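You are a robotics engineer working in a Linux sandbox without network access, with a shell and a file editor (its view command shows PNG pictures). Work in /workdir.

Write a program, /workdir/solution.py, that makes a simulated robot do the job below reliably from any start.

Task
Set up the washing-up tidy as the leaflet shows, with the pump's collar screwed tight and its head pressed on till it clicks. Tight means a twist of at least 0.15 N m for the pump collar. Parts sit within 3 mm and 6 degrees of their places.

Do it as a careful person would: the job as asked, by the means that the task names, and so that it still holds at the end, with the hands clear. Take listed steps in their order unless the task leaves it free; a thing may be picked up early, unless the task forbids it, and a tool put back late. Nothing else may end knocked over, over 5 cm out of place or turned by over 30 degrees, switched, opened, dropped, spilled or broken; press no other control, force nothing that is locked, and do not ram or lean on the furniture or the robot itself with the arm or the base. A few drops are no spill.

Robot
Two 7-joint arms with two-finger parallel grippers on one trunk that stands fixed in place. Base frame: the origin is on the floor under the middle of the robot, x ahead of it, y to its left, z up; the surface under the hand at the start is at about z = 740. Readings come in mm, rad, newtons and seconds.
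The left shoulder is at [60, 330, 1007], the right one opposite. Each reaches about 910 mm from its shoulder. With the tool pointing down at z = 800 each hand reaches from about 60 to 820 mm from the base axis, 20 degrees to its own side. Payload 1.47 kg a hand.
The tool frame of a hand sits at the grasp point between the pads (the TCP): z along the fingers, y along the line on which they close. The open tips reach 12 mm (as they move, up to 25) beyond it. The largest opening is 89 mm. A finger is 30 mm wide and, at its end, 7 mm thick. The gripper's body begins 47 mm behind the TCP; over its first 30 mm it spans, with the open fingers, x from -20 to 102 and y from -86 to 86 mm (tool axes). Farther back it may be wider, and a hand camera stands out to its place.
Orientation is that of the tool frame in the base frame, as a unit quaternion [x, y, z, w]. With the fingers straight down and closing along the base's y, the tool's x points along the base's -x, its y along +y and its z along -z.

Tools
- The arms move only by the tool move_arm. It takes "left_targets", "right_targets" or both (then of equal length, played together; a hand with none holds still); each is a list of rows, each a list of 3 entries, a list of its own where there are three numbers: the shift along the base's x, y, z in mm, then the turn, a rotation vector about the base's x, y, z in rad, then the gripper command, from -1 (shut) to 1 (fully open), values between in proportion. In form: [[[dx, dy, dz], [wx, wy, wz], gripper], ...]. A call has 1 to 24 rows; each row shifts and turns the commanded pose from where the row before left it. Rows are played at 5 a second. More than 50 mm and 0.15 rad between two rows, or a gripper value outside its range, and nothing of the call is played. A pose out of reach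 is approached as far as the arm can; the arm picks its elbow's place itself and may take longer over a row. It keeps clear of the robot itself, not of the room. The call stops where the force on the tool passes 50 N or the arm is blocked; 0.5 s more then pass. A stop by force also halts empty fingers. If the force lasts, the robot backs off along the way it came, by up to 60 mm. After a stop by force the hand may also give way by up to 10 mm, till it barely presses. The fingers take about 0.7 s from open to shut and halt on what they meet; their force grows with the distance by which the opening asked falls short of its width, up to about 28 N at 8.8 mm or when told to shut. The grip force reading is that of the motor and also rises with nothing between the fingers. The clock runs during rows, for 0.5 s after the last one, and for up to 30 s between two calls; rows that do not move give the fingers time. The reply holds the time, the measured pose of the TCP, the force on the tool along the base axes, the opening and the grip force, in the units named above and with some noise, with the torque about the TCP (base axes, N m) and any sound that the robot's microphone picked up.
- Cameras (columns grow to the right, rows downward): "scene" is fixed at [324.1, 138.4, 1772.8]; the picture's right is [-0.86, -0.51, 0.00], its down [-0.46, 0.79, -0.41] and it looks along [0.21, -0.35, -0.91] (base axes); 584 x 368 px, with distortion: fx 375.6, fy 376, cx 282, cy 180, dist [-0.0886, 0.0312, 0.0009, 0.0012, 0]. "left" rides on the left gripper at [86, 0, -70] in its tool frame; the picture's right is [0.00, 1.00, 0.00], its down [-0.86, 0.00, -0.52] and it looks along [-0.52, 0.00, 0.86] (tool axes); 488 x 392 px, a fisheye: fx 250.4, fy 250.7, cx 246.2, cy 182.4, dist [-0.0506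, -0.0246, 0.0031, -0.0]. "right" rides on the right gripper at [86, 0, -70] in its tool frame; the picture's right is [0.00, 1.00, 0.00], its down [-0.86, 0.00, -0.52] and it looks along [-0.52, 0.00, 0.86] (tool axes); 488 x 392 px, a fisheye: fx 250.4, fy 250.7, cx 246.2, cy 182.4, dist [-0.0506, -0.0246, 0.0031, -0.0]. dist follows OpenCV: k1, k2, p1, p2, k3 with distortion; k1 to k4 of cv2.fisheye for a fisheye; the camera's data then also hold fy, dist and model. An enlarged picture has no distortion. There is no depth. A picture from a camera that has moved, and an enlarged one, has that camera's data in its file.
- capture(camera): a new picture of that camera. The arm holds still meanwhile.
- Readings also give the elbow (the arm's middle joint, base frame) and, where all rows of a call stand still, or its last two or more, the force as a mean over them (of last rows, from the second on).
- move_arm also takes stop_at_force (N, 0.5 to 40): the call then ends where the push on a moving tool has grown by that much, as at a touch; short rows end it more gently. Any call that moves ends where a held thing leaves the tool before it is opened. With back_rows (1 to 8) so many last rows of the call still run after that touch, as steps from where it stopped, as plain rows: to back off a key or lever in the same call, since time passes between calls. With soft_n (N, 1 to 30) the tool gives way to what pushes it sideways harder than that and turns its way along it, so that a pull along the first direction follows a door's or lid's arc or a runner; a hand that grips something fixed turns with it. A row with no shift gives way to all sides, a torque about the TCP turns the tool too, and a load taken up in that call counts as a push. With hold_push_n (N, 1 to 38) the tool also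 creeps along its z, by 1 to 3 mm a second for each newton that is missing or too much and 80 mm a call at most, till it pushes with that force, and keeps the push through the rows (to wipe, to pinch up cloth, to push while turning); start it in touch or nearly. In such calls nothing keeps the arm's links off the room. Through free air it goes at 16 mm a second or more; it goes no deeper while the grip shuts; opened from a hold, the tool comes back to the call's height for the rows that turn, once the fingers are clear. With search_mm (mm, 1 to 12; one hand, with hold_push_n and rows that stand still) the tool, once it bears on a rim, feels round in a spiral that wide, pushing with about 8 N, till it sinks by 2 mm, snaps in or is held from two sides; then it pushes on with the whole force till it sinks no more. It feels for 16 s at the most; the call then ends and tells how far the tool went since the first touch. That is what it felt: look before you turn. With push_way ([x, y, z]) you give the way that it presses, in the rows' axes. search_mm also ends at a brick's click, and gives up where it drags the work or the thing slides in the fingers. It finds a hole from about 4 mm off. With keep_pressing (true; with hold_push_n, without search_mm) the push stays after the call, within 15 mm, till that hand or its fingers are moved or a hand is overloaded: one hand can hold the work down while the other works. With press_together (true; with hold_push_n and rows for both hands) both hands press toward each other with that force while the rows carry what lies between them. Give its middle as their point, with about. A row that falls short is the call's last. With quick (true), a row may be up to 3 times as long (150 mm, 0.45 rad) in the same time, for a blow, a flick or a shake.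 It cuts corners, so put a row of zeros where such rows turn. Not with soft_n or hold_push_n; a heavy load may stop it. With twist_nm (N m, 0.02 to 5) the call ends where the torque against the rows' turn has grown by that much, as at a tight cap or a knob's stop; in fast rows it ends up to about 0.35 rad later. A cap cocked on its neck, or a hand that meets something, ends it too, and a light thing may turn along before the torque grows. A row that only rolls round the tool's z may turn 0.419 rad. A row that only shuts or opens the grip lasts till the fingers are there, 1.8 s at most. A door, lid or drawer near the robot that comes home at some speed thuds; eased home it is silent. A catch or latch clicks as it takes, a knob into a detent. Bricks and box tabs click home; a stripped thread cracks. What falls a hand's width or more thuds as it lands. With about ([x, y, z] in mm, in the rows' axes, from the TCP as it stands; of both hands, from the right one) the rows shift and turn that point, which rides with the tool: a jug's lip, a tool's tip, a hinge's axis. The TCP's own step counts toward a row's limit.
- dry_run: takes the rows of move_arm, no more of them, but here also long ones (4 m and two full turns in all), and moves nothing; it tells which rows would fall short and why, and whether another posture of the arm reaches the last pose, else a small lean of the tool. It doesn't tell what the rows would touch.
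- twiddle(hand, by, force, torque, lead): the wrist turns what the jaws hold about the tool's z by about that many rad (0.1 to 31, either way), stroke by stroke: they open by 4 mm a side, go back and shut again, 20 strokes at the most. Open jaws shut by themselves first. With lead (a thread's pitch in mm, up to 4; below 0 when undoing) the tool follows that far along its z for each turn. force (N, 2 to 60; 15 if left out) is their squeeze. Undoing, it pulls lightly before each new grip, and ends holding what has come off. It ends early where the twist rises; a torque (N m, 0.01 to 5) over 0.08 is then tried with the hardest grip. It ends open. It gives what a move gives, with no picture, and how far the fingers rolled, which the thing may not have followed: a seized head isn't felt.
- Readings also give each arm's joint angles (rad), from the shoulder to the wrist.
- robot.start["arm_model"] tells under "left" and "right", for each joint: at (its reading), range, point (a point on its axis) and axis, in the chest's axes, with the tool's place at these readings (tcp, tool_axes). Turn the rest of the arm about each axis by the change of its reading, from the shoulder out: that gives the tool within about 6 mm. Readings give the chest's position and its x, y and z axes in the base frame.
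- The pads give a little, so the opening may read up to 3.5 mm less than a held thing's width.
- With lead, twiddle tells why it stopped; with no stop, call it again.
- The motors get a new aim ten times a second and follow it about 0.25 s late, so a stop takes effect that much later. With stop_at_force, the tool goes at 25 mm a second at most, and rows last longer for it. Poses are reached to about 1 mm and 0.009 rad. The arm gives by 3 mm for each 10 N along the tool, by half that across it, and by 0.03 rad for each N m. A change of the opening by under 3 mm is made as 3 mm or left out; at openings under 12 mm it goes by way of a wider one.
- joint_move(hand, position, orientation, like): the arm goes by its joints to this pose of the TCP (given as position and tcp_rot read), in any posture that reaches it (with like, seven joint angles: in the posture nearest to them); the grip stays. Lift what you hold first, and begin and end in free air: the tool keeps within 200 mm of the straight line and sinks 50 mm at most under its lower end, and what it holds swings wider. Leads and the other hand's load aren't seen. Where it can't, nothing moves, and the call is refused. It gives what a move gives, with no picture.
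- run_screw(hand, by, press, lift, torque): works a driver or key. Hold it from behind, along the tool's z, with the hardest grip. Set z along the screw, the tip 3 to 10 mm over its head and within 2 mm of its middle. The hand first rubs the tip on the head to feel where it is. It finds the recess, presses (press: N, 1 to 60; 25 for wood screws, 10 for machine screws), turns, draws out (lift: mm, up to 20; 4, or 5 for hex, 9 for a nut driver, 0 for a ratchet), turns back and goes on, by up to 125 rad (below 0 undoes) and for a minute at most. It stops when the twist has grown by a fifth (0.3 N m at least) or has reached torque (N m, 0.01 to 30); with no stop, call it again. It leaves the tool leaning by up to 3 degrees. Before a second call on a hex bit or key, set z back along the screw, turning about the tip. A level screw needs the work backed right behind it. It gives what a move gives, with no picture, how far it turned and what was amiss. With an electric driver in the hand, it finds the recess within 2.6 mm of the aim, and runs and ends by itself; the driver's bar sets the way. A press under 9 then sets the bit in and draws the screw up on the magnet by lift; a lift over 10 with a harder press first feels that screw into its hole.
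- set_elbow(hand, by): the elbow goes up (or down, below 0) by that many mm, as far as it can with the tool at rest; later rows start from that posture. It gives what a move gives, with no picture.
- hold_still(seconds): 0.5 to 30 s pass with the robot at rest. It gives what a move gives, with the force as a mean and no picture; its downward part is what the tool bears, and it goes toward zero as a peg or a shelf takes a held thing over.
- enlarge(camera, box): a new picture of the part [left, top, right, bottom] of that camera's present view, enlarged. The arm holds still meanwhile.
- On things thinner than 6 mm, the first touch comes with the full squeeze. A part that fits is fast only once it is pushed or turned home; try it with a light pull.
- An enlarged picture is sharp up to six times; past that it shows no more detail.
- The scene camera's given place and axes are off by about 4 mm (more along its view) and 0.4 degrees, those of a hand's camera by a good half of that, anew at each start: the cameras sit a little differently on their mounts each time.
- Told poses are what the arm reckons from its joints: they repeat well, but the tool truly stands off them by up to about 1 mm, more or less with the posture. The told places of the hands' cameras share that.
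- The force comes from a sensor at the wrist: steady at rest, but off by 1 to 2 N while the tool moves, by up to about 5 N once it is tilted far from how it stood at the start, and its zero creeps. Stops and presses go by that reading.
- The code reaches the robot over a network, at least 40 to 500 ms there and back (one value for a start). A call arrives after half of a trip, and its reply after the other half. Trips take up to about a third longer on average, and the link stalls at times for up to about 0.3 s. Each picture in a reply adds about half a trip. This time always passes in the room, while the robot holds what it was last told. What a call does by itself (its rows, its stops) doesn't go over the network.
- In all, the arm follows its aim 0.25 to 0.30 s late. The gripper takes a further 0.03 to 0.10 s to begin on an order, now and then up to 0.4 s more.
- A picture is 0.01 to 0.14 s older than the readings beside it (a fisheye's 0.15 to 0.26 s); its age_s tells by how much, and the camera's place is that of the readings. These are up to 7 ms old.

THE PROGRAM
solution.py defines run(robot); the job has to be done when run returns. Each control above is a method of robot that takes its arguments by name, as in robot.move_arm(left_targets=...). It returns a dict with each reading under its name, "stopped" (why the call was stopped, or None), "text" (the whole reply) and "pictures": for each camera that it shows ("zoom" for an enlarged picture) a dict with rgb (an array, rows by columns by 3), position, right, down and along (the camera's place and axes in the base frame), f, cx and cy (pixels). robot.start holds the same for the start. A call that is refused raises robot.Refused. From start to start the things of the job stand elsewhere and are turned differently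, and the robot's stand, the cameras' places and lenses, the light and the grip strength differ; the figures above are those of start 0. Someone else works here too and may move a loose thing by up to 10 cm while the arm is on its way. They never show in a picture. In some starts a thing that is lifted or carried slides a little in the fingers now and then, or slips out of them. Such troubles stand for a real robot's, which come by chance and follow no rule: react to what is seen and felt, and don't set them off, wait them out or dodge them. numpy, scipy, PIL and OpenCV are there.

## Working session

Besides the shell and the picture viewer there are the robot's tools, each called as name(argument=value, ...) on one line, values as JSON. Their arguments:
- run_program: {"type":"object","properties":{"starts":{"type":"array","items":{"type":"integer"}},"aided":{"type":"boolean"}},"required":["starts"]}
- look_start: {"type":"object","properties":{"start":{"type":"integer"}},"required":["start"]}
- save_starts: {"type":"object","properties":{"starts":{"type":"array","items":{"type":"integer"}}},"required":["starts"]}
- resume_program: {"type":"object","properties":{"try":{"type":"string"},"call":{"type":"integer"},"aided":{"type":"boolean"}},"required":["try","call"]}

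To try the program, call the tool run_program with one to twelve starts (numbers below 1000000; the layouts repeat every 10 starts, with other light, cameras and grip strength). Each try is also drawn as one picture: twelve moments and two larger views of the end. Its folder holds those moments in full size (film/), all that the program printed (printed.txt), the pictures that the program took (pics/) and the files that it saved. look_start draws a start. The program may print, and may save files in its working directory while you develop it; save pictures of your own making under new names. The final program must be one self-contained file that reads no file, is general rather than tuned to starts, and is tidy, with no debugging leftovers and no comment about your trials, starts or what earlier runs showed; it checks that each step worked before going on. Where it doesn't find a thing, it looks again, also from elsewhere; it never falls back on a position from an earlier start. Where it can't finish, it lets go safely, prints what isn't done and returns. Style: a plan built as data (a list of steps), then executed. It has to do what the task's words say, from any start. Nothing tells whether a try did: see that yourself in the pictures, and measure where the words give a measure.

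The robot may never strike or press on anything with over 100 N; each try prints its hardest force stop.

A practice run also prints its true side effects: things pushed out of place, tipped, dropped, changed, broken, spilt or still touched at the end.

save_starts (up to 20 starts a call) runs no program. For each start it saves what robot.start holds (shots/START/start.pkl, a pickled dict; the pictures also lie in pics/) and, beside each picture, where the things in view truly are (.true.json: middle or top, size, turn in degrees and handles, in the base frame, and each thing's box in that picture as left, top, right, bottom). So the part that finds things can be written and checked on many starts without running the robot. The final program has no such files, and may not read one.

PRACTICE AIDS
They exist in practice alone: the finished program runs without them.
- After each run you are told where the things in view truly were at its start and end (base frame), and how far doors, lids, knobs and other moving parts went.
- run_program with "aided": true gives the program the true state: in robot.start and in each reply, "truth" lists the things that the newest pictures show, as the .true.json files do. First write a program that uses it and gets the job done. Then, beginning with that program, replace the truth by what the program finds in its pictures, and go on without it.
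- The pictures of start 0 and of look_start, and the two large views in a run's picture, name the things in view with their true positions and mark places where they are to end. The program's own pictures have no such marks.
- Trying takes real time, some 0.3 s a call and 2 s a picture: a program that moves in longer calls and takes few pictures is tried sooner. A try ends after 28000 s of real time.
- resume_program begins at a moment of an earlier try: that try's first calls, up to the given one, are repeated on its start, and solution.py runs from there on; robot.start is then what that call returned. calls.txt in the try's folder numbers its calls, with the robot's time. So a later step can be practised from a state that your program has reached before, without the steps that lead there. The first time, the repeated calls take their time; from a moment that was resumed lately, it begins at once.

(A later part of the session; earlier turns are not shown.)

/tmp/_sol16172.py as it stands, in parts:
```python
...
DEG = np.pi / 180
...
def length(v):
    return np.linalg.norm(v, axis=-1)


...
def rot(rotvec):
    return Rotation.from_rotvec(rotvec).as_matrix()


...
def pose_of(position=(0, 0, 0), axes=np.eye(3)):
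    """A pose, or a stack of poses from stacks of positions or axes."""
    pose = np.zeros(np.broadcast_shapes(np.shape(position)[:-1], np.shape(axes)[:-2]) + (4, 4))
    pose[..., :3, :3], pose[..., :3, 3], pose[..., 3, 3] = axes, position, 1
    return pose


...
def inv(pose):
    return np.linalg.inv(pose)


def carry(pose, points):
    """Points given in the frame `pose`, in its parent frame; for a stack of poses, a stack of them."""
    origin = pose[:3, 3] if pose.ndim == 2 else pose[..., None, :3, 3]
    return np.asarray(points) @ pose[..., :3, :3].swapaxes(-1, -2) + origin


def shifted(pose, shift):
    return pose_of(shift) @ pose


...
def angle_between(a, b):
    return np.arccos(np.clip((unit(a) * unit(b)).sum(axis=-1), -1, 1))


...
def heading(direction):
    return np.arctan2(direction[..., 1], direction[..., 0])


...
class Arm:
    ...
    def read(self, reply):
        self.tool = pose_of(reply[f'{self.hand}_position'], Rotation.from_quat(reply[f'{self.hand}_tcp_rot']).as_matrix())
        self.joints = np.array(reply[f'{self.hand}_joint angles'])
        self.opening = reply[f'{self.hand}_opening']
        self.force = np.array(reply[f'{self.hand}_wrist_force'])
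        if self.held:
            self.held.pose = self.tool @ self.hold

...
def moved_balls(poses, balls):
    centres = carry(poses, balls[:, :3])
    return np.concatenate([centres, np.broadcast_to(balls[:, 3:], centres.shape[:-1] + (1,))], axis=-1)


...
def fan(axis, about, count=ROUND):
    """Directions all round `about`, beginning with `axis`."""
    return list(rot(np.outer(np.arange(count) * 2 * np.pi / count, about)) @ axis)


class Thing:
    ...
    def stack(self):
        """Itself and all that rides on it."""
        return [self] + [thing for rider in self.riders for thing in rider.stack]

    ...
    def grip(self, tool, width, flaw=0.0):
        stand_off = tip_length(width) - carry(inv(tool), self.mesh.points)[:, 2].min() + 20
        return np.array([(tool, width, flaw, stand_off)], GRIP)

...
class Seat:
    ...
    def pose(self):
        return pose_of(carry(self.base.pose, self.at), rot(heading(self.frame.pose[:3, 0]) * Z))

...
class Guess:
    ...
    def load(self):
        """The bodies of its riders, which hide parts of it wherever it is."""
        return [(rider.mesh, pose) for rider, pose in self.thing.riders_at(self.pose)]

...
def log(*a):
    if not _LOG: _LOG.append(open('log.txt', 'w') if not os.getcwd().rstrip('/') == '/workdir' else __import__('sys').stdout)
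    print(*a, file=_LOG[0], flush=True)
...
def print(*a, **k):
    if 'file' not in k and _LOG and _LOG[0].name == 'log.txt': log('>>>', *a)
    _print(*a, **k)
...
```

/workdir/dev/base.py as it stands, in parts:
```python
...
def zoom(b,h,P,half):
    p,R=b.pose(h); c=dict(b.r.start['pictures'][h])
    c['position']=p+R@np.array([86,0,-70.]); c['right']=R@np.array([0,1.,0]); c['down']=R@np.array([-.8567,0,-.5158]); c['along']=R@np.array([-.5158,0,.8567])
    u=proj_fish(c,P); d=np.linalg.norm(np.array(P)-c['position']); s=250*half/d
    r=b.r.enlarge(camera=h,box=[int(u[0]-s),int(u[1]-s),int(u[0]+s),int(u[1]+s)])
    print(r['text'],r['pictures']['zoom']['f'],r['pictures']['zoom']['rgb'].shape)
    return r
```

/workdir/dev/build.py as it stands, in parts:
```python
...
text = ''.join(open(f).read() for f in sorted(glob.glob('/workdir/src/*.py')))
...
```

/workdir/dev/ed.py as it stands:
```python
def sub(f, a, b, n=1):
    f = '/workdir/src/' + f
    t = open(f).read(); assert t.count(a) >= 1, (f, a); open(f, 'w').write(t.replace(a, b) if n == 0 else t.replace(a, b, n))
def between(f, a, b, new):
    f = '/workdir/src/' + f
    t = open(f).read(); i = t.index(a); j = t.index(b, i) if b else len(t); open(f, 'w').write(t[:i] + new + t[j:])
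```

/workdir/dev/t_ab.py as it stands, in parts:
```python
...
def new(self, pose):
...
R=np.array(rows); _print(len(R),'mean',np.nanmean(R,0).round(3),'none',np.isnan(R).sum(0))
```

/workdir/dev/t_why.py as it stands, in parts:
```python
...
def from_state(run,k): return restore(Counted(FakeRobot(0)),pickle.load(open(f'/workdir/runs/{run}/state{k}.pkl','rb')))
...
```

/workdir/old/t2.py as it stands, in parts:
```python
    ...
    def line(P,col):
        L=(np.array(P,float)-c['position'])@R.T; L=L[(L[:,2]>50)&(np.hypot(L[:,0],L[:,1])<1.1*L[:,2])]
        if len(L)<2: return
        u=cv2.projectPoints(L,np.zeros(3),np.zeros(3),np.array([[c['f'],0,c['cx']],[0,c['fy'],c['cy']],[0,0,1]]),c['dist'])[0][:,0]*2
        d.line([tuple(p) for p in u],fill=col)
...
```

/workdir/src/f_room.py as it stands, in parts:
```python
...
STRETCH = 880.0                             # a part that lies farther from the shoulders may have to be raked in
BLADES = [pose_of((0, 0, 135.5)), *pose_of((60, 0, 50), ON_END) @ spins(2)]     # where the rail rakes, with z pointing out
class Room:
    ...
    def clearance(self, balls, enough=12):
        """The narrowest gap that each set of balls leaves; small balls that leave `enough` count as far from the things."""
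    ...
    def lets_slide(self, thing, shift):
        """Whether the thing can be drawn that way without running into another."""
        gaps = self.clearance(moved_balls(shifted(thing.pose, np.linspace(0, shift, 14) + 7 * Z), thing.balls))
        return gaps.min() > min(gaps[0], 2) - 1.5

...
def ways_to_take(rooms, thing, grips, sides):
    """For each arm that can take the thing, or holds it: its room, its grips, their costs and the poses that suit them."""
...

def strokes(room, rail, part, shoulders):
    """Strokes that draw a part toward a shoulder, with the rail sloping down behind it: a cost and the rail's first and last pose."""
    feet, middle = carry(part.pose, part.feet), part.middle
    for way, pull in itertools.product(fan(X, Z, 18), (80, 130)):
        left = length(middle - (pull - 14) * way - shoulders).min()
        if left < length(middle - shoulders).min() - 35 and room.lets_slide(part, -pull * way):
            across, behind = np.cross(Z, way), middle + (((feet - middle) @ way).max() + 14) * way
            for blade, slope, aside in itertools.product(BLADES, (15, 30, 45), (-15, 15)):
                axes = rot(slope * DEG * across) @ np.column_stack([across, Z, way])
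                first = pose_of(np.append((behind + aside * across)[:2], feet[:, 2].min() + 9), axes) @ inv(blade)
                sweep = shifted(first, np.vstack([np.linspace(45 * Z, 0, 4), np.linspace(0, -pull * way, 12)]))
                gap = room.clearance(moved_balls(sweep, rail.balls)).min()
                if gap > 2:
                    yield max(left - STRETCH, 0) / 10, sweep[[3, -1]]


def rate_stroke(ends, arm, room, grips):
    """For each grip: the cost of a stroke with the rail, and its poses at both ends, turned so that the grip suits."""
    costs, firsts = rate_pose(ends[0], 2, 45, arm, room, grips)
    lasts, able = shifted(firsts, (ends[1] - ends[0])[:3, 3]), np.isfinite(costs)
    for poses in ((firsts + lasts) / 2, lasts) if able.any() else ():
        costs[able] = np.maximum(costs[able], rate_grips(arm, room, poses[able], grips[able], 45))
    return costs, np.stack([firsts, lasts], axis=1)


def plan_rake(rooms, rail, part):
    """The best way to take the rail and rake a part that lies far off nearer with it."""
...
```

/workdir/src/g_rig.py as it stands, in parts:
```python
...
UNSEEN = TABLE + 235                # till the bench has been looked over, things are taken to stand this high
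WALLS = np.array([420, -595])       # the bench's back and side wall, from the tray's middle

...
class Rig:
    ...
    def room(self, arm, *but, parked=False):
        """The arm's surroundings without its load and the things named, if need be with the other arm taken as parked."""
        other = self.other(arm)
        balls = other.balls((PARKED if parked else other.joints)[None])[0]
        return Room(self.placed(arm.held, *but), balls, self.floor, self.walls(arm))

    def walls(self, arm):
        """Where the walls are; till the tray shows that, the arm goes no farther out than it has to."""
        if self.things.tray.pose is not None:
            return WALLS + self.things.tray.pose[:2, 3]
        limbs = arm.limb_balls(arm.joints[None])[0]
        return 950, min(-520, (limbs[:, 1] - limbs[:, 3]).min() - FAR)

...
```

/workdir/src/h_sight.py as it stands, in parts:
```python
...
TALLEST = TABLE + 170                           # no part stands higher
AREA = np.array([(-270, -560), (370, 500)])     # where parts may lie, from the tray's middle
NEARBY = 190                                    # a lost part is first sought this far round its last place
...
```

View /workdir/pics/wall.png

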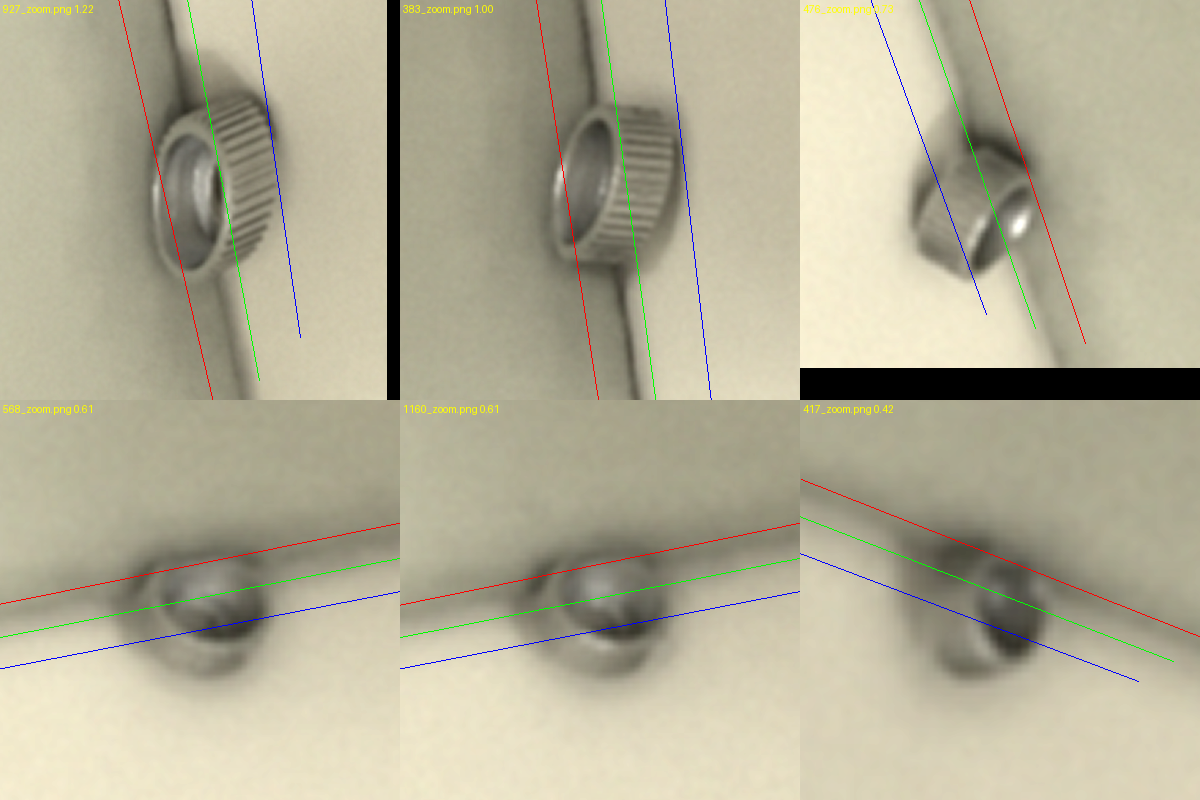

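```bash
cd /workdir && cat > dev/t_wall2.py <<'E'
import json, glob, numpy as np, sys
from PIL import Image, ImageDraw
T = {0:(561,-90),1:(561,10),2:(561,-90),3:(561,-40),4:(561,10),5:(611,-90),6:(561,60),7:(561,-40),8:(561,-140),9:(561,10)}
W = 300; M = Image.new('RGB', (5 * W, 2 * W))
for k in range(10):
    run = 'runs/065_start20%d' % k; tx, ty = T[k][0] + 436, T[k][1] + 330
    target = np.array([tx, ty, 740.]); out = []
    for f in glob.glob(run + '/pics/*zoom.png'):
        c = json.load(open(f[:-3] + 'json')); R = np.array([c['right'], c['down'], c['along']]); p = np.array(c['position'])
        def pr(x):
            l = (np.array(x, float) - p) @ R.T
            return np.stack([c['f'] * l[..., 0] / l[..., 2] + c['cx'], c['f'] * l[..., 1] / l[..., 2] + c['cy']], -1), l[..., 2]
        u, d = pr(target); im = Image.open(f)
        if d > 0 and 25 < u[0] < im.width - 25 and 25 < u[1] < im.height - 25:
            out.append((c['f'] / d, f, u, [pr([(tx + x, ty - 70, 740), (tx + x, ty + 70, 740)])[0] for x in (-20, 20)]))
    out.sort(key=lambda o: -o[0])
    for s, f, u, lines in out[:1]:
        h = 60 * s; im = Image.open(f).convert('RGB').transform((W, W), Image.EXTENT, (u[0] - h + .5, u[1] - h + .5, u[0] + h + .5, u[1] + h + .5), Image.BICUBIC)
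        im = im.point(lambda v: min(255, int(v * 1.3))); dr = ImageDraw.Draw(im)
        for l, col in zip(lines, ('red', 'blue')): dr.line([tuple(q) for q in (l - u + h) * W / (2 * h)], fill=col)
        dr.text((3, 3), '%d ' % k + f.split('/')[-1] + ' %.2f' % s, fill='yellow'); M.paste(im, (k % 5 * W, k // 5 * W))
M.save('pics/wall.png')
E
python3 dev/t_wall2.py; cat dev/build.py; cat dev/t_rake.py | head -40; cat dev/x_drop.py
```

```text
import sys, glob, re, pickle
final = '--final' in sys.argv
text = ''.join(open(f).read() for f in sorted(glob.glob('/workdir/src/*.py')))
if final:
    text = ''.join(l for l in text.splitlines(True) if not l.rstrip().endswith('# dev'))
else:
    text += open('/workdir/dev/hooks.py').read()
    for f in sys.argv[1:]:
        if f.endswith('.pkl'):
            text += 'RESUME = pickle.loads(%r)\n' % open(f, 'rb').read(); print('resume at call', pickle.load(open(f, 'rb'))['call'])
        else: text += open(f).read()
open('/workdir/solution.py', 'w').write(text)
compile(text, 'solution.py', 'exec'); print(len(text.splitlines()), 'lines')
exec(open('/workdir/dev/t_seq.py').read())
rig=from_state('056_start145',7); th=rig.things
rail,head=th.rail,th.head
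sh=np.array([a.pivots[0] for a in rig.arms])
for xy in eval(sys.argv[1]):
    head.pose=pose_of((*xy,740),rot(-10*DEG*Z))@head.rests[0]
    rooms={a:rig.room(a,rail,head,parked=True) for a in rig.arms}
    t0=time.time(); S=list(strokes(rooms[rig.arms[0]],rail,head,sh)); takes=list(ways_to_take(rooms,rail,rail.grips,2))
    print(xy,'dist',length(head.middle-sh).round(),len(S),[len(t[2]) for t in takes],'%.1fs'%(time.time()-t0))
    t0=time.time(); m=plan_rake(rooms,rail,head); print('   %.0fs'%(time.time()-t0),end=' ')
    if m.kind:
        t=m.end[0]@m.grip['tool']; s=m.start@m.grip['tool']
        print(m.arm.hand,'cost %.1f flaw %.0f'%(m.cost,m.grip['flaw']),'take tilt %.0f az %.0f'%(angle_between(s[:3,2],-Z)/DEG,heading(s[:3,2])/DEG),'| tcp',t[:3,3].round(),'tilt %.0f az %.0f'%(angle_between(t[:3,2],-Z)/DEG,heading(t[:3,2])/DEG),'stroke',(m.end[1]-m.end[0])[:3,3].round(),'slope %.0f'%(np.arccos(abs(m.end[0][2,1]))/DEG),'rail z',m.end[0][:3,2].round(2),'grip at',m.grip['tool'][:3,3].round(),'z',m.grip['tool'][:3,2].round(2),'y',m.grip['tool'][:3,1].round(2))
    else: print(None)

# fault injection: every part is let fall once somewhere on its way
DROPQ, DRNG = {'sponge cradle', 'brush dish', 'palm brush', 'flask', 'pump barrel', 'pump collar', 'pump head', 'cloth rail'}, []
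_travel = Rig.travel
def travel(rig, arm, tool, work):
    if arm.held and arm.held.name in DROPQ:
        if not DRNG: DRNG.append(np.random.default_rng(int(rig.robot.start['pictures']['left']['f'] * 1000)))
        DROPQ.remove(arm.held.name)
        (joints,), _ = arm.solve(tool[None], arm.solve(work[None])[0])
        rig.park(rig.other(arm))
        stops = [arm.joints] + (find_route(arm, rig.room(arm), joints) or [arm.joints])
        s = DRNG[0].uniform(0, len(stops) - 1); k = int(s)
        rig.follow(arm, stops[1:k + 1] + [stops[k] + (s - k) * (stops[k + 1] - stops[k])])
        log('   DROP', arm.held.name, 'from', np.round(arm.held.middle))
        way = unit((tool - arm.tool)[:3, 3] * (1, 1, 0)) * 4
        r = rig.robot.move_arm(**{arm.hand + '_targets': [[way.tolist(), [0, 0, 0], min(1.0, (arm.opening + 14) / 44 - 1)]] * 4})
        arm.read(r); thing, arm.held = arm.held, None; arm.order = min(1.0, arm.opening / 44 - 1); thing.lose()
        raise Setback('the %s was let fall by the test' % thing.name)
    _travel(rig, arm, tool, work)
Rig.travel = travel
```

View /workdir/pics/wall.png

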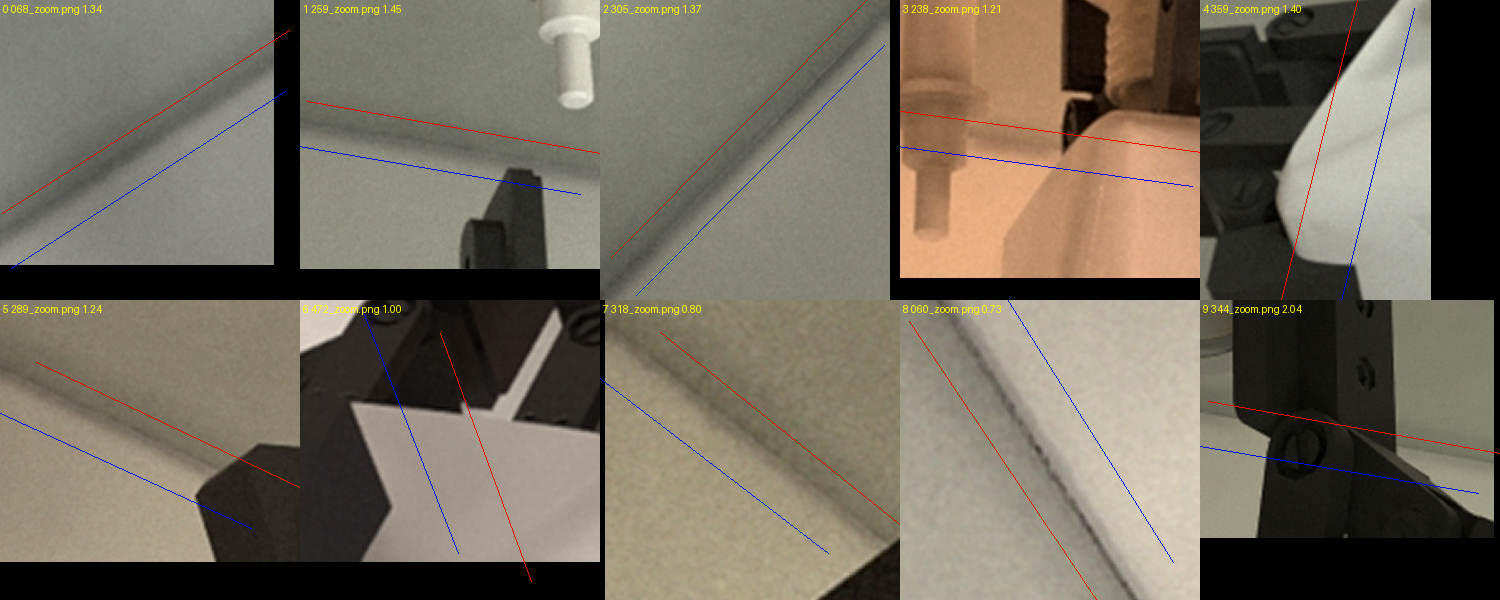

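save_starts(starts=[214])

```text
shots/214: start.pkl, pics/000_scene.true.json, pics/000_right.true.json, pics/000_left.true.json
```

```bash
cd /workdir && python3 - <<'E'
exec(open('dev/ed.py').read())
src = open('src/f_room.py').read()
a = src.index('def strokes('); b = src.index('def rate_stroke(')
new = '''def draws(room, part, shoulders):
    """Ways to draw a part toward a shoulder from behind: a cost, the blade, its spot, the way it faces, and the pull."""
    feet, middle = carry(part.pose, part.feet), part.middle
    for way, pull in itertools.product(fan(X, Z, 18), (80, 130)):
        left = length(middle - (pull - 14) * way - shoulders).min()
        if left < length(middle - shoulders).min() - 35 and room.lets_slide(part, -pull * way):
            behind = middle + (((feet - middle) @ way).max() + 14) * way
            for blade, aside in itertools.product(BLADES, (-15, 15)):
                yield max(left - STRETCH, 0) / 10, blade, behind + aside * np.cross(Z, way), way, -pull * way


def scoops(room, part):
    """Likewise, ways to plough a part off the back wall with a leg of the rail that runs along it, tip first and at a slant."""
    if room.walls[0] - carry(part.pose, part.feet)[:, 0].max() < 30:
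        for blade, side in zip(BLADES[1:], (1, -1)):
            way, lead = rot(-side * 25 * DEG * Z) @ X, part.mesh.radius + 15
            tip = np.array([room.walls[0] - 8.5, part.middle[1] - side * lead, 0])
            yield 20, blade, tip - 50 * side * np.cross(Z, way), way, side * (lead + 90) * Y


def strokes(room, rail, part, shoulders):
    """The free strokes on a part, with the rail sloping down to its blade: a cost and the rail's first and last pose."""
    height = carry(part.pose, part.feet)[:, 2].min() + 9
    for (cost, blade, spot, way, pull), slope in itertools.product([*draws(room, part, shoulders), *scoops(room, part)], (15, 30, 45)):
        across = np.cross(Z, way)
        first = pose_of((*spot[:2], height), rot(slope * DEG * across) @ np.column_stack([across, Z, way])) @ inv(blade)
        sweep = shifted(first, np.vstack([np.linspace(45 * Z, 0, 4), np.linspace(0, pull, 12)]))
        if room.clearance(moved_balls(sweep, rail.balls)).min() > 2:
            yield cost, sweep[[3, -1]]


'''
open('src/f_room.py', 'w').write(src[:a] + new + src[b:])
sub('g_rig.py', 'WALLS = np.array([420, -595])', 'WALLS = np.array([436, -595])')
sub('h_sight.py', '(370, 500)])', '(440, 500)])')
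E
python3 dev/build.py; cat dev/t_seq.py | head -30; ls runs/062_start174/*.pkl; cat > dev/t_scoop.py <<'E'
exec(open('/workdir/dev/t_seq.py').read())
rig=from_state('062_start174',6); th=rig.things
rail,part=th.rail,th.collar
sh=np.array([a.pivots[0] for a in rig.arms])
for x,y,k in eval(sys.argv[1]):
    part.pose=pose_of((x,y,740),rot(-20*DEG*Z))@part.rests[k]
    rooms={a:rig.room(a,rail,part,parked=True) for a in rig.arms}
    t0=time.time(); S=list(strokes(rooms[rig.arms[0]],rail,part,sh)); takes=list(ways_to_take(rooms,rail,rail.grips,2))
    print((x,y),'dist',length(part.middle-sh).round(),len(S),sum(c==20 for c,_ in S),[len(t[2]) for t in takes],'%.1fs'%(time.time()-t0))
    t0=time.time(); m=plan_rake(rooms,rail,part); print('   %.0fs'%(time.time()-t0),end=' ')
    if m.kind:
        t=m.end[0]@m.grip['tool']; s=m.start@m.grip['tool']
        print(m.arm.hand,'cost %.1f flaw %.0f'%(m.cost,m.grip['flaw']),'take tilt %.0f az %.0f'%(angle_between(s[:3,2],-Z)/DEG,heading(s[:3,2])/DEG),'| tcp',t[:3,3].round(),'tilt %.0f az %.0f'%(angle_between(t[:3,2],-Z)/DEG,heading(t[:3,2])/DEG),'stroke',(m.end[1]-m.end[0])[:3,3].round(),'slope %.0f'%(np.arccos(abs(m.end[0][2,1]))/DEG),'rail z',m.end[0][:3,2].round(2),'grip at',m.grip['tool'][:3,3].round(),'z',m.grip['tool'][:3,2].round(2),'y',m.grip['tool'][:3,1].round(2))
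    else: print(None)
E
export OMP_NUM_THREADS=1 OPENBLAS_NUM_THREADS=1; timeout 500 python3 dev/t_scoop.py "[(984,436,1),(979,300,0),(979,200,0),(979,520,0),(945,436,0),(960,500,0),(950,350,1)]"
```

```text
2434 lines
exec(open('/workdir/dev/t_why.py').read())
import json
P=pickle.load(open('/workdir/dev/poses.pkl','rb'))
def layout(n):
    rig=Rig(FakeRobot(n)); th=rig.things; rig.floor=TABLE
    T={}
    for f in glob.glob(f'/workdir/shots/{n}/pics/*.true.json'):
        d=json.load(open(f)); d=d if isinstance(d,list) else d.get('things',d)
        for t in d:
            if t['name'] in NAMES: T[NAMES[t['name']]]=t
    x,y=T['tray']['centre'][:2]; R=rot(-90*DEG*Z)
    th.tray.pose=pose_of((x,y,750),R); th.board.pose=pose_of((x+25,y,740),R)
    th.leaflet.pose=P[n]['poses']['leaflet'] if n in P else shifted(P[0]['poses']['leaflet'],(50,0,0))
    th.rail.pose=rig.seats.rail_holder.pose; th.barrel.pose=rig.seats.barrel_holder.pose
    for k in ('cradle','dish','brush','flask','collar','head'):
        t=getattr(th,k)
        if n in P and T[k]['tilt']>2: t.pose=P[n]['poses'][k]
        else: t.pose=pose_of(T[k]['centre'],rot(T[k]['yaw']*DEG*Z))@pose_of(-t.mesh.middle)
    for a in rig.arms: a.joints=PARKED.copy(); a.tool=a.tools(PARKED[None])[0]
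    return rig
if 't_seq' in sys.argv[0]:
  for n in map(int,sys.argv[1:]):
    rig=layout(n); print('== layout',n)
    for k in ('cradle','dish','brush','flask','barrel','collar','head','rail'):
        seat=getattr(rig.seats,k); t0=time.time()
        m=plan_move({arm: rig.room(arm, seat.part, parked=True) for arm in rig.arms}, seat, rig.things.board)
        if m.cost>3: print(' ',k,describe(m) if m.kind else None,'%.0fs'%(time.time()-t0))
        if m.cost>10:
            m=plan_move({arm: rig.room(arm, seat.part, rig.things.rail, parked=True) for arm in rig.arms}, seat, rig.things.board)
            print('      without rail',describe(m) if m.kind else None)
runs/062_start174/state0.pkl
runs/062_start174/state1.pkl
runs/062_start174/state10.pkl
runs/062_start174/state11.pkl
runs/062_start174/state12.pkl
runs/062_start174/state2.pkl
runs/062_start174/state3.pkl
runs/062_start174/state4.pkl
runs/062_start174/state5.pkl
runs/062_start174/state6.pkl
runs/062_start174/state7.pkl
runs/062_start174/state8.pkl
runs/062_start174/state9.pkl
(984, 436) dist [ 963. 1226.] 6 6 [525, 525] 2.4s
   4s left cost 25.9 flaw 0 take tilt 54 az -101 | tcp [881. 291. 802.] tilt 48 az 28 stroke [  0. 125.   0.] slope 45 rail z [-0.42 -0.91 -0.  ] grip at [ 12.  -2. 145.] z [-0.79  0.16 -0.59] y [0.   0.97 0.26]
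(979, 300) dist [ 955. 1143.] 6 6 [525, 525] 1.5s
   4s left cost 25.9 flaw 0 take tilt 54 az -79 | tcp [881. 445. 802.] tilt 48 az -28 stroke [   0. -125.    0.] slope 45 rail z [-0.42  0.91 -0.  ] grip at [-12.  -2. 145.] z [ 0.79  0.16 -0.59] y [ 0.   -0.97 -0.26]
(979, 200) dist [ 963. 1092.] 6 6 [525, 525] 1.4s
   4s left cost 25.4 flaw 0 take tilt 47 az -57 | tcp [874. 343. 789.] tilt 50 az -39 stroke [   0. -125.    0.] slope 30 rail z [-0.42  0.91 -0.  ] grip at [-10.  -6. 146.] z [ 0.61  0.4  -0.69] y [ 0.   -0.87 -0.5 ]
(979, 520) dist [ 973. 1278.] 6 6 [525, 525] 1.4s
   3s left cost 25.5 flaw 0 take tilt 41 az 49 | tcp [875. 375. 789.] tilt 51 az 49 stroke [  0. 125.   0.] slope 30 rail z [-0.42 -0.91 -0.  ] grip at [  8.  -7. 147.] z [-0.5   0.43 -0.75] y [0.   0.87 0.5 ]
(945, 436) dist [ 928. 1198.] 60 0 [525, 525] 1.6s
   18s left cost 5.9 flaw 0 take tilt 54 az -101 | tcp [891. 339. 802.] tilt 48 az 33 stroke [-75.  27.   0.] slope 45 rail z [-0.34 -0.94 -0.  ] grip at [-12.   2. 145.] z [ 0.79 -0.16 -0.59] y [ 0.   -0.97  0.26]
(960, 500) dist [ 952. 1251.] 6 6 [525, 525] 1.5s
   3s left cost 25.5 flaw 0 take tilt 56 az 47 | tcp [876. 358. 791.] tilt 38 az 41 stroke [  0. 125.   0.] slope 30 rail z [-0.42 -0.91 -0.  ] grip at [-10.   9. 144.] z [ 0.61 -0.56 -0.56] y [ 0.    0.71 -0.71]
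(950, 350) dist [ 925. 1147.] 48 0 [525, 525] 1.6s
   15s left cost 5.8 flaw 0 take tilt 54 az -101 | tcp [888. 256. 802.] tilt 48 az 33 stroke [-75.  27.   0.] slope 45 rail z [-0.34 -0.94 -0.  ] grip at [-12.   2. 145.] z [ 0.79 -0.16 -0.59] y [ 0.   -0.97  0.26]
```

```bash
cd /workdir && python3 - <<'E'
import pickle, numpy as np
st = pickle.load(open('runs/062_start174/state0.pkl', 'rb')); s = pickle.load(open('shots/214/start.pkl', 'rb'))
print(st['step'], st['call'], list(st['poses'].values())[:2], st['orders'], list(s['pictures']['left']))
st['start'] = {k: v for k, v in s.items() if k != 'pictures'}
st['lens'] = {h: {**s['pictures'][h], 'rgb': np.zeros(s['pictures'][h]['rgb'].shape[:2] + (0,))} for h in ('left', 'right')}
st['call'] = 303
pickle.dump(st, open('dev/s214.pkl', 'wb'))
E
python3 dev/build.py dev/s214.pkl
```

```text
0 0 [None, None] [1.0, 1.0] ['position', 'right', 'down', 'along', 'f', 'cx', 'cy', 'fy', 'dist', 'model', 'age_s', 'rgb']
resume at call 303
2435 lines
```

resume_program(try="065_start214", call=303)

```text
start 214: the program ran to its end; ended at 2313 s after 1061 calls; force stops 0; side effects: none; picture: runs/067_start214/film.png
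truly, at the start (base frame, mm): sponge cradle middle [538.0, -250.0, 771.0], turned -18.0 degrees; brush dish middle [773.0, 35.0, 753.0], turned 82.0 degrees; palm brush middle [645.0, -180.0, 786.0], turned -32.0 degrees; square flask middle [575.0, 270.0, 810.0], turned -65.0 degrees; pump barrel middle [651.0, 195.0, 823.0], turned -90.0 degrees; cloth rail middle [704.0, 0.0, 823.0], turned -90.0 degrees; pump collar middle [736.0, 138.0, 754.0], turned -104.0 degrees; pump head middle [657.0, 104.0, 761.0], turned -4.0 degrees; red tape gun middle [390.0, 744.0, 769.0], turned 10.0 degrees; tidy tray middle [561.0, 10.0, 762.0], turned -90.0 degrees; tidy parts board middle [586.0, 10.0, 767.0], turned -90.0 degrees; brown carton right top flap middle [448.0, 965.0, 744.0], turned to -0.0 degrees (shut 90.0, open 0.0); brown carton right wall middle [366.0, 965.0, 744.0], turned to 2.0 degrees (shut 90.0, open 0.0); brown carton back top flap middle [452.0, 995.0, 751.0], turned to 0.0 degrees (shut 90.0, open 0.0)
truly, at the end (base frame, mm): sponge cradle middle [549.0, 10.0, 780.0], turned 90.0 degrees; brush dish middle [548.0, -72.0, 772.0], turned 122.0 degrees; palm brush middle [550.0, -72.0, 800.0], turned 65.0 degrees; square flask middle [561.0, 92.0, 819.0], turned 180.0 degrees; pump barrel middle [562.0, 92.0, 843.0], turned -109.0 degrees; cloth rail middle [905.0, 294.0, 743.0], turned -148.0 degrees; pump collar middle [991.0, 638.0, 758.0], turned -90.0 degrees; pump head middle [658.0, 104.0, 761.0], turned -4.0 degrees
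truly, parts that move: brown carton right top flap turns from 90 (shut) to 0 (open) degrees: -0 at the start, -0 to -0 on the way, -0 at the end; brown carton right wall turns from 90 (shut) to 0 (open) degrees: 2 at the start, 2 to 2 on the way, 2 at the end; brown carton back top flap turns from 90 (shut) to 0 (open) degrees: 0 at the start, 0 to 0 on the way, 0 at the end
find the tray and the parts: the tray is not where it seemed to be
find the tray and the parts: the tray is not where it seemed to be
find the tray and the parts: the tray is not where it seemed to be
screw the collar on tight: the cloth rail slipped out of the fingers
screw the collar on tight: there is no way to move the pump collar
screw the collar on tight: the pump collar is not to be found
screw the collar on tight: the pump collar is not to be found
screw the collar on tight: the pump collar is not to be found
screw the collar on tight: the pump collar is not to be found
screw the collar on tight: the pump collar is not to be found
screw the collar on tight: the pump collar is not to be found
Not done: screw the collar on tight; press the pump head on till it clicks; point the spout at the cradle; stand the cloth rail in its holes; set the cloth rail upright; check that all still sits; draw the hands back
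```

```bash
cd /workdir && cp old/final_c.py solution.py && grep -n "STEP\|>>>\|rake\|seek\|END\|  move\|!" runs/067_start214/log.txt | cut -c1-230 | head -70
```

```text
2:STEP 0 find the tray and the parts call 304 t 514.4 cpu 1
9:>>> find the tray and the parts: the tray is not where it seemed to be
16:>>> find the tray and the parts: the tray is not where it seemed to be
23:>>> find the tray and the parts: the tray is not where it seemed to be
32:  seek pump barrel [([795.0, -23.0, 751.0], 0.26), ([852.0, -19.0, 750.0], 0.21), ([848.0, -13.0, 762.0], 0.2)]
36:  seek cloth rail [([704.0, 1.0, 823.0], 0.5)]
38:  seek flask [([562.0, 92.0, 819.0], 0.3), ([554.0, 93.0, 830.0], 0.23), ([555.0, 98.0, 831.0], 0.22)]
40:  seek sponge cradle [([549.0, 10.0, 780.0], 0.34), ([709.0, 223.0, 796.0], 0.25), ([565.0, 11.0, 802.0], 0.24)]
42:  seek palm brush [([548.0, -72.0, 800.0], 0.33)]
44:  seek brush dish [([945.0, -46.0, 770.0], 0.33), ([745.0, -88.0, 768.0], 0.32), ([748.0, -25.0, 768.0], 0.31)]
48:  seek pump head [([657.0, 105.0, 762.0], 0.5), ([659.0, 106.0, 767.0], 0.31), ([635.0, 90.0, 763.0], 0.3)]
50:  seek pump collar [([749.0, -42.0, 758.0], 0.47), ([975.0, -31.0, 759.0], 0.42), ([976.0, -87.0, 760.0], 0.4)]
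56:  seek pump barrel [([926.0, -21.0, 760.0], 0.26), ([562.0, 92.0, 844.0], 0.22), ([925.0, -27.0, 755.0], 0.22)]
60:  seek brush dish [([943.0, -38.0, 769.0], 0.25), ([744.0, -28.0, 767.0], 0.25), ([548.0, -72.0, 772.0], 0.24)]
64:  seek pump collar [([985.0, 436.0, 758.0], 0.49), ([984.0, 420.0, 759.0], 0.47), ([980.0, 433.0, 758.0], 0.44)]
66:STEP 1 set the sponge cradle into the middle pocket call 570 t 961.9 cpu 106
70:STEP 2 set the brush dish into the round pocket call 578 t 974.8 cpu 108
74:STEP 3 stand the brush in its dish call 582 t 979.7 cpu 110
78:STEP 4 stand the flask in the square pocket call 586 t 984.6 cpu 111
82:STEP 5 hang the pump barrel in the flask call 591 t 992.2 cpu 113
86:STEP 6 screw the collar on tight call 596 t 1001.0 cpu 116
87:  rake left 26.0 [[0.61, 0.21, 0.77], [0.0, -0.97, 0.26], [0.79, -0.16, -0.59], [-12.44, 2.47, 144.72]] [  0.   124.77   0.  ]
93:   ! call 645 t 1099 move_arm 6 stopped in row 6 (left hand): the force on the tool changed by as much as was asked; the commanded pose now lies on the row's line, as far along as th  
95:   ! call 646 t 1100 move_arm 6 stopped in row 4 (left hand): the force on the tool changed by as much as was asked; the commanded pose now lies on the row's line, as far along as th  
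97:   ! call 647 t 1102 move_arm 6 stopped in row 4 (left hand): the force on the tool changed by as much as was asked; the commanded pose now lies on the row's line, as far along as th  
99:   ! call 650 t 1107 move_arm 6 stopped in row 14 (left hand): the force on the tool changed by as much as was asked; the commanded pose now lies on the row's line, as far along as t  
101:   ! call 651 t 1108 move_arm 6 stopped in row 3 (left hand): the force on the tool changed by as much as was asked; the commanded pose now lies on the row's line, as far along as th  
103:   ! call 652 t 1110 move_arm 6 stopped in row 3 (left hand): the force on the tool changed by as much as was asked; the commanded pose now lies on the row's line, as far along as th  
106:  seek pump collar [([977.0, 479.0, 759.0], 0.42), ([985.0, 535.0, 759.0], 0.41), ([976.0, 494.0, 759.0], 0.39)]
109:  rake left 25.8 [[0.87, 0.25, 0.43], [0.0, -0.87, 0.5], [0.5, -0.43, -0.75], [-7.84, 6.79, 147.26]] [  0.   124.77   0.  ]
114:   ! call 703 t 1204 joint_move  stopped (left hand): the held thing left the tool; the commanded pose is now the measured one HEARD  thud, thud
115:>>> screw the collar on tight: the cloth rail slipped out of the fingers
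116:  seek cloth rail [([908.0, 296.0, 743.0], 0.46), ([900.0, 292.0, 748.0], 0.42), ([903.0, 298.0, 749.0], 0.38)]
118:>>> screw the collar on tight: there is no way to move the pump collar
119:  seek pump collar [([980.0, 454.0, 759.0], 0.27), ([979.0, 458.0, 759.0], 0.26), ([979.0, 498.0, 759.0], 0.26)]
125:  seek pump collar [([969.0, 323.0, 759.0], 0.43), ([762.0, -62.0, 758.0], 0.4), ([764.0, -90.0, 758.0], 0.38)]
131:  seek pump collar [([977.0, -39.0, 759.0], 0.44), ([973.0, -33.0, 760.0], 0.44), ([975.0, -39.0, 760.0], 0.41)]
137:  seek pump collar [([953.0, -118.0, 759.0], 0.35), ([951.0, -114.0, 759.0], 0.34), ([948.0, -111.0, 760.0], 0.29)]
141:>>> screw the collar on tight: the pump collar is not to be found
142:  seek pump collar [([979.0, 465.0, 759.0], 0.29), ([978.0, 470.0, 759.0], 0.28), ([976.0, 493.0, 759.0], 0.27)]
148:  seek pump collar [([970.0, -34.0, 759.0], 0.44), ([972.0, 256.0, 758.0], 0.42), ([970.0, -74.0, 759.0], 0.42)]
154:  seek pump collar [([969.0, -36.0, 759.0], 0.45), ([947.0, -79.0, 758.0], 0.43), ([947.0, -48.0, 758.0], 0.41)]
160:  seek pump collar [([976.0, -410.0, 760.0], 0.42), ([955.0, -367.0, 760.0], 0.41), ([949.0, -304.0, 759.0], 0.35)]
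164:>>> screw the collar on tight: the pump collar is not to be found
165:  seek pump collar [([823.0, 512.0, 758.0], 0.26), ([819.0, 509.0, 759.0], 0.23), ([796.0, 508.0, 758.0], 0.16)]
170:  seek pump collar [([948.0, -72.0, 758.0], 0.44), ([947.0, -40.0, 758.0], 0.42), ([947.0, -47.0, 758.0], 0.4)]
176:  seek pump collar [([947.0, -71.0, 758.0], 0.39), ([968.0, -45.0, 759.0], 0.38), ([970.0, -32.0, 759.0], 0.37)]
182:  seek pump collar [([944.0, -343.0, 760.0], 0.52), ([955.0, -367.0, 760.0], 0.47), ([948.0, -353.0, 760.0], 0.45)]
186:>>> screw the collar on tight: the pump collar is not to be found
187:  seek pump collar [([971.0, 504.0, 758.0], 0.27), ([978.0, 502.0, 759.0], 0.26), ([977.0, 490.0, 759.0], 0.26)]
193:  seek pump collar [([969.0, -35.0, 759.0], 0.48), ([969.0, -40.0, 759.0], 0.43), ([955.0, -123.0, 759.0], 0.41)]
199:  seek pump collar [([968.0, -35.0, 759.0], 0.47), ([969.0, -42.0, 759.0], 0.47), ([969.0, -31.0, 759.0], 0.46)]
205:  seek pump collar [([951.0, -359.0, 760.0], 0.48), ([955.0, -368.0, 760.0], 0.48), ([957.0, -373.0, 760.0], 0.42)]
209:>>> screw the collar on tight: the pump collar is not to be found
210:  seek pump collar [([823.0, 511.0, 758.0], 0.27), ([819.0, 509.0, 759.0], 0.17), ([797.0, 505.0, 758.0], 0.14)]
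215:  seek pump collar [([972.0, -33.0, 758.0], 0.44), ([969.0, -25.0, 759.0], 0.41), ([948.0, -82.0, 758.0], 0.4)]
221:  seek pump collar [([969.0, -33.0, 758.0], 0.44), ([968.0, -39.0, 759.0], 0.44), ([970.0, -26.0, 758.0], 0.42)]
227:  seek pump collar [([944.0, -344.0, 760.0], 0.48), ([982.0, -421.0, 760.0], 0.45), ([955.0, -366.0, 760.0], 0.41)]
231:>>> screw the collar on tight: the pump collar is not to be found
232:  seek pump collar [([827.0, 513.0, 758.0], 0.27), ([822.0, 510.0, 758.0], 0.25), ([818.0, 508.0, 759.0], 0.18)]
237:  seek pump collar [([947.0, -39.0, 758.0], 0.42), ([970.0, -31.0, 760.0], 0.41), ([973.0, -37.0, 758.0], 0.4)]
243:  seek pump collar [([969.0, -33.0, 759.0], 0.45), ([969.0, -41.0, 759.0], 0.44), ([973.0, -46.0, 758.0], 0.41)]
249:  seek pump collar [([949.0, -354.0, 760.0], 0.48), ([952.0, -359.0, 760.0], 0.47), ([944.0, -342.0, 759.0], 0.36)]
253:>>> screw the collar on tight: the pump collar is not to be found
254:>>> Not done: screw the collar on tight; press the pump head on till it clicks; point the spout at the cradle; stand the cloth rail in its holes; set the cloth rail upright; check that all still sits; draw the hands back
255:END call 1364 t 2312.5 cpu 483
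```

```bash
cd /workdir && sed -n 86,118p runs/067_start214/log.txt | cut -c1-330; python3 - <<'E'
import re,glob
from PIL import Image, ImageDraw
L=open('runs/067_start214/log.txt').read().split('\n')[86:118]
ns=[int(m.group(1)) for l in L for m in [re.match(r'\s+\[(\d+)\]',l)] if m]
print(ns)
W=600;H=300
im=Image.new('RGB',(W*2,H*((len(ns)+1)//2)))
for i,n in enumerate(ns):
    p=Image.open('runs/067_start214/fits/%03d.jpg'%n); p=p.resize((p.width*H//p.height,H)); ImageDraw.Draw(p).text((3,3),str(n),fill='yellow'); im.paste(p,(i%2*W,i//2*H))
im.save('pics/m067.png')
E
```

```text
STEP 6 screw the collar on tight call 596 t 1001.0 cpu 116
  rake left 26.0 [[0.61, 0.21, 0.77], [0.0, -0.97, 0.26], [0.79, -0.16, -0.59], [-12.44, 2.47, 144.72]] [  0.   124.77   0.  ]
   [51] cloth rail mid [703.9   1.1 822.3] tilt 0.1 yaw -89.8 score 0.74 C 0.47 [0.74 0.77] share [0.79 0.75] moved 0.6 {t0 s0.74 C0.53 g397 c0.85 | t0 s0.74 C0.53 g397 c0.85}
   gripped 6.0 of 6.0 off [-0.3  0.1  0.7] force [-0.7 -2.  -1.7]
   [52] cloth rail mid [704.    1.8 878.3] tilt 2.8 yaw -89.2 score 0.65 C 0.46 [0.7  0.61] share [0.83 0.5 ] moved 1.3 
   [53] cloth rail mid [923.8 359.9 830.2] tilt 86.0 yaw -30.6 score 0.46 C 0.39 [0.62 0.28] share [0.55 0.42] moved 7.6 
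   [54] cloth rail mid [700.4   0.2 887.3] tilt 2.7 yaw -87.9 score 0.63 C 0.57 [0.65 0.63] share [0.89 0.51] moved 3.8 
   ! call 645 t 1099 move_arm 6 stopped in row 6 (left hand): the force on the tool changed by as much as was asked; the commanded pose now lies on the row's line, as far along as th  
   bears at [ 0.5  0.1 37.9 -0.2 -0.3  0.3] force [-1.  -2.  -0.6]
   ! call 646 t 1100 move_arm 6 stopped in row 4 (left hand): the force on the tool changed by as much as was asked; the commanded pose now lies on the row's line, as far along as th  
   bears at [ 0.8 -0.2 36.9  0.2  0.1  0.3] force [-0.8 -2.8 -3.9]
   ! call 647 t 1102 move_arm 6 stopped in row 4 (left hand): the force on the tool changed by as much as was asked; the commanded pose now lies on the row's line, as far along as th  
   bears at [ 0.2  0.5 37.  -0.1 -0.2  0.4] force [-1.  -0.9 -2.6]
   ! call 650 t 1107 move_arm 6 stopped in row 14 (left hand): the force on the tool changed by as much as was asked; the commanded pose now lies on the row's line, as far along as t  
   bears at [ 0.6  0.2 11.9  0.   0.1  0.8] force [-2.5 -1.3 -0.6]
   ! call 651 t 1108 move_arm 6 stopped in row 3 (left hand): the force on the tool changed by as much as was asked; the commanded pose now lies on the row's line, as far along as th  
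   bears at [ 0.2  0.1 11.7 -0.1 -0.1  0.6] force [-2.9 -3.2 -1. ]
   ! call 652 t 1110 move_arm 6 stopped in row 3 (left hand): the force on the tool changed by as much as was asked; the commanded pose now lies on the row's line, as far along as th  
   bears at [ 0.   0.1 11.5 -0.  -0.3  0.3] force [-3.1 -2.5 -1. ]
   bears at [-0.3  0.   1.4 -0.1  0.1  0.7] force [-3.1 -1.7 -0.8]
  seek pump collar [([977.0, 479.0, 759.0], 0.42), ([985.0, 535.0, 759.0], 0.41), ([976.0, 494.0, 759.0], 0.39)]
   [55] BAD pump collar mid [977.1 479.3 759.1] tilt 105.1 yaw 77.4 score 0.65 C 0.03 [0.67] share [1.] moved -1.0 {t105 s0.65 C0.03 g89 c0.98 | t96 s0.47 C0.10 g52 c0.98 | t95 s0.46 C0.11 g50 c0.96 | t85 s0.44 C0.10 g32 c0.98 | t99 s0.32 C0.09 g22 c0.98}
   [56] pump collar mid [989.1 536.9 757.6] tilt 90.0 yaw 176.8 score 0.75 C 0.67 [0.78] share [1.] moved -1.0 {t90 s0.69 C0.64 g72 c0.97 | t90 s0.71 C0.53 g104 c0.97 | t99 s0.64 C0.58 g62 c0.98 | t90 s0.72 C0.62 g107 c0.98 | t0 s0.31 C0.19 g22 c0.96}
  rake left 25.8 [[0.87, 0.25, 0.43], [0.0, -0.87, 0.5], [0.5, -0.43, -0.75], [-7.84, 6.79, 147.26]] [  0.   124.77   0.  ]
   [57] cloth rail mid [705.   -0.1 823.8] tilt 1.0 yaw -90.3 score 0.71 C 0.62 [0.75 0.7 ] share [0.75 0.72] moved 2.3 {t1 s0.71 C0.64 g375 c0.81 | t1 s0.71 C0.63 g401 c0.91}
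   gripped 6.0 of 6.0 off [-0.1  0.2  0.3] force [-2.6  0.1 -1. ]
   [58] cloth rail mid [705.5   0.4 879.1] tilt 1.3 yaw 89.3 score 0.71 C 0.54 [0.79 0.62] share [0.93 0.57] moved 0.8 
   [59] cloth rail mid [915.4 466.8 819.2] tilt 90.2 yaw -25.1 score 0.50 C 0.29 [0.33 0.66] share [0.38 0.52] moved 8.3 
   ! call 703 t 1204 joint_move  stopped (left hand): the held thing left the tool; the commanded pose is now the measured one HEARD  thud, thud
>>> screw the collar on tight: the cloth rail slipped out of the fingers
  seek cloth rail [([908.0, 296.0, 743.0], 0.46), ([900.0, 292.0, 748.0], 0.42), ([903.0, 298.0, 749.0], 0.38)]
   [60] cloth rail mid [902.6 293.5 743.6] tilt 90.0 yaw 31.2 score 0.73 C 0.59 [0.8  0.69] share [1. 1.] moved -1.0 {t90 s0.72 C0.56 g700 c0.86 | t90 s0.72 C0.56 g700 c0.86 | t90 s0.72 C0.56 g700 c0.86}
>>> screw the collar on tight: there is no way to move the pump collar
[51, 52, 53, 54, 55, 56, 57, 58, 59, 60]
```

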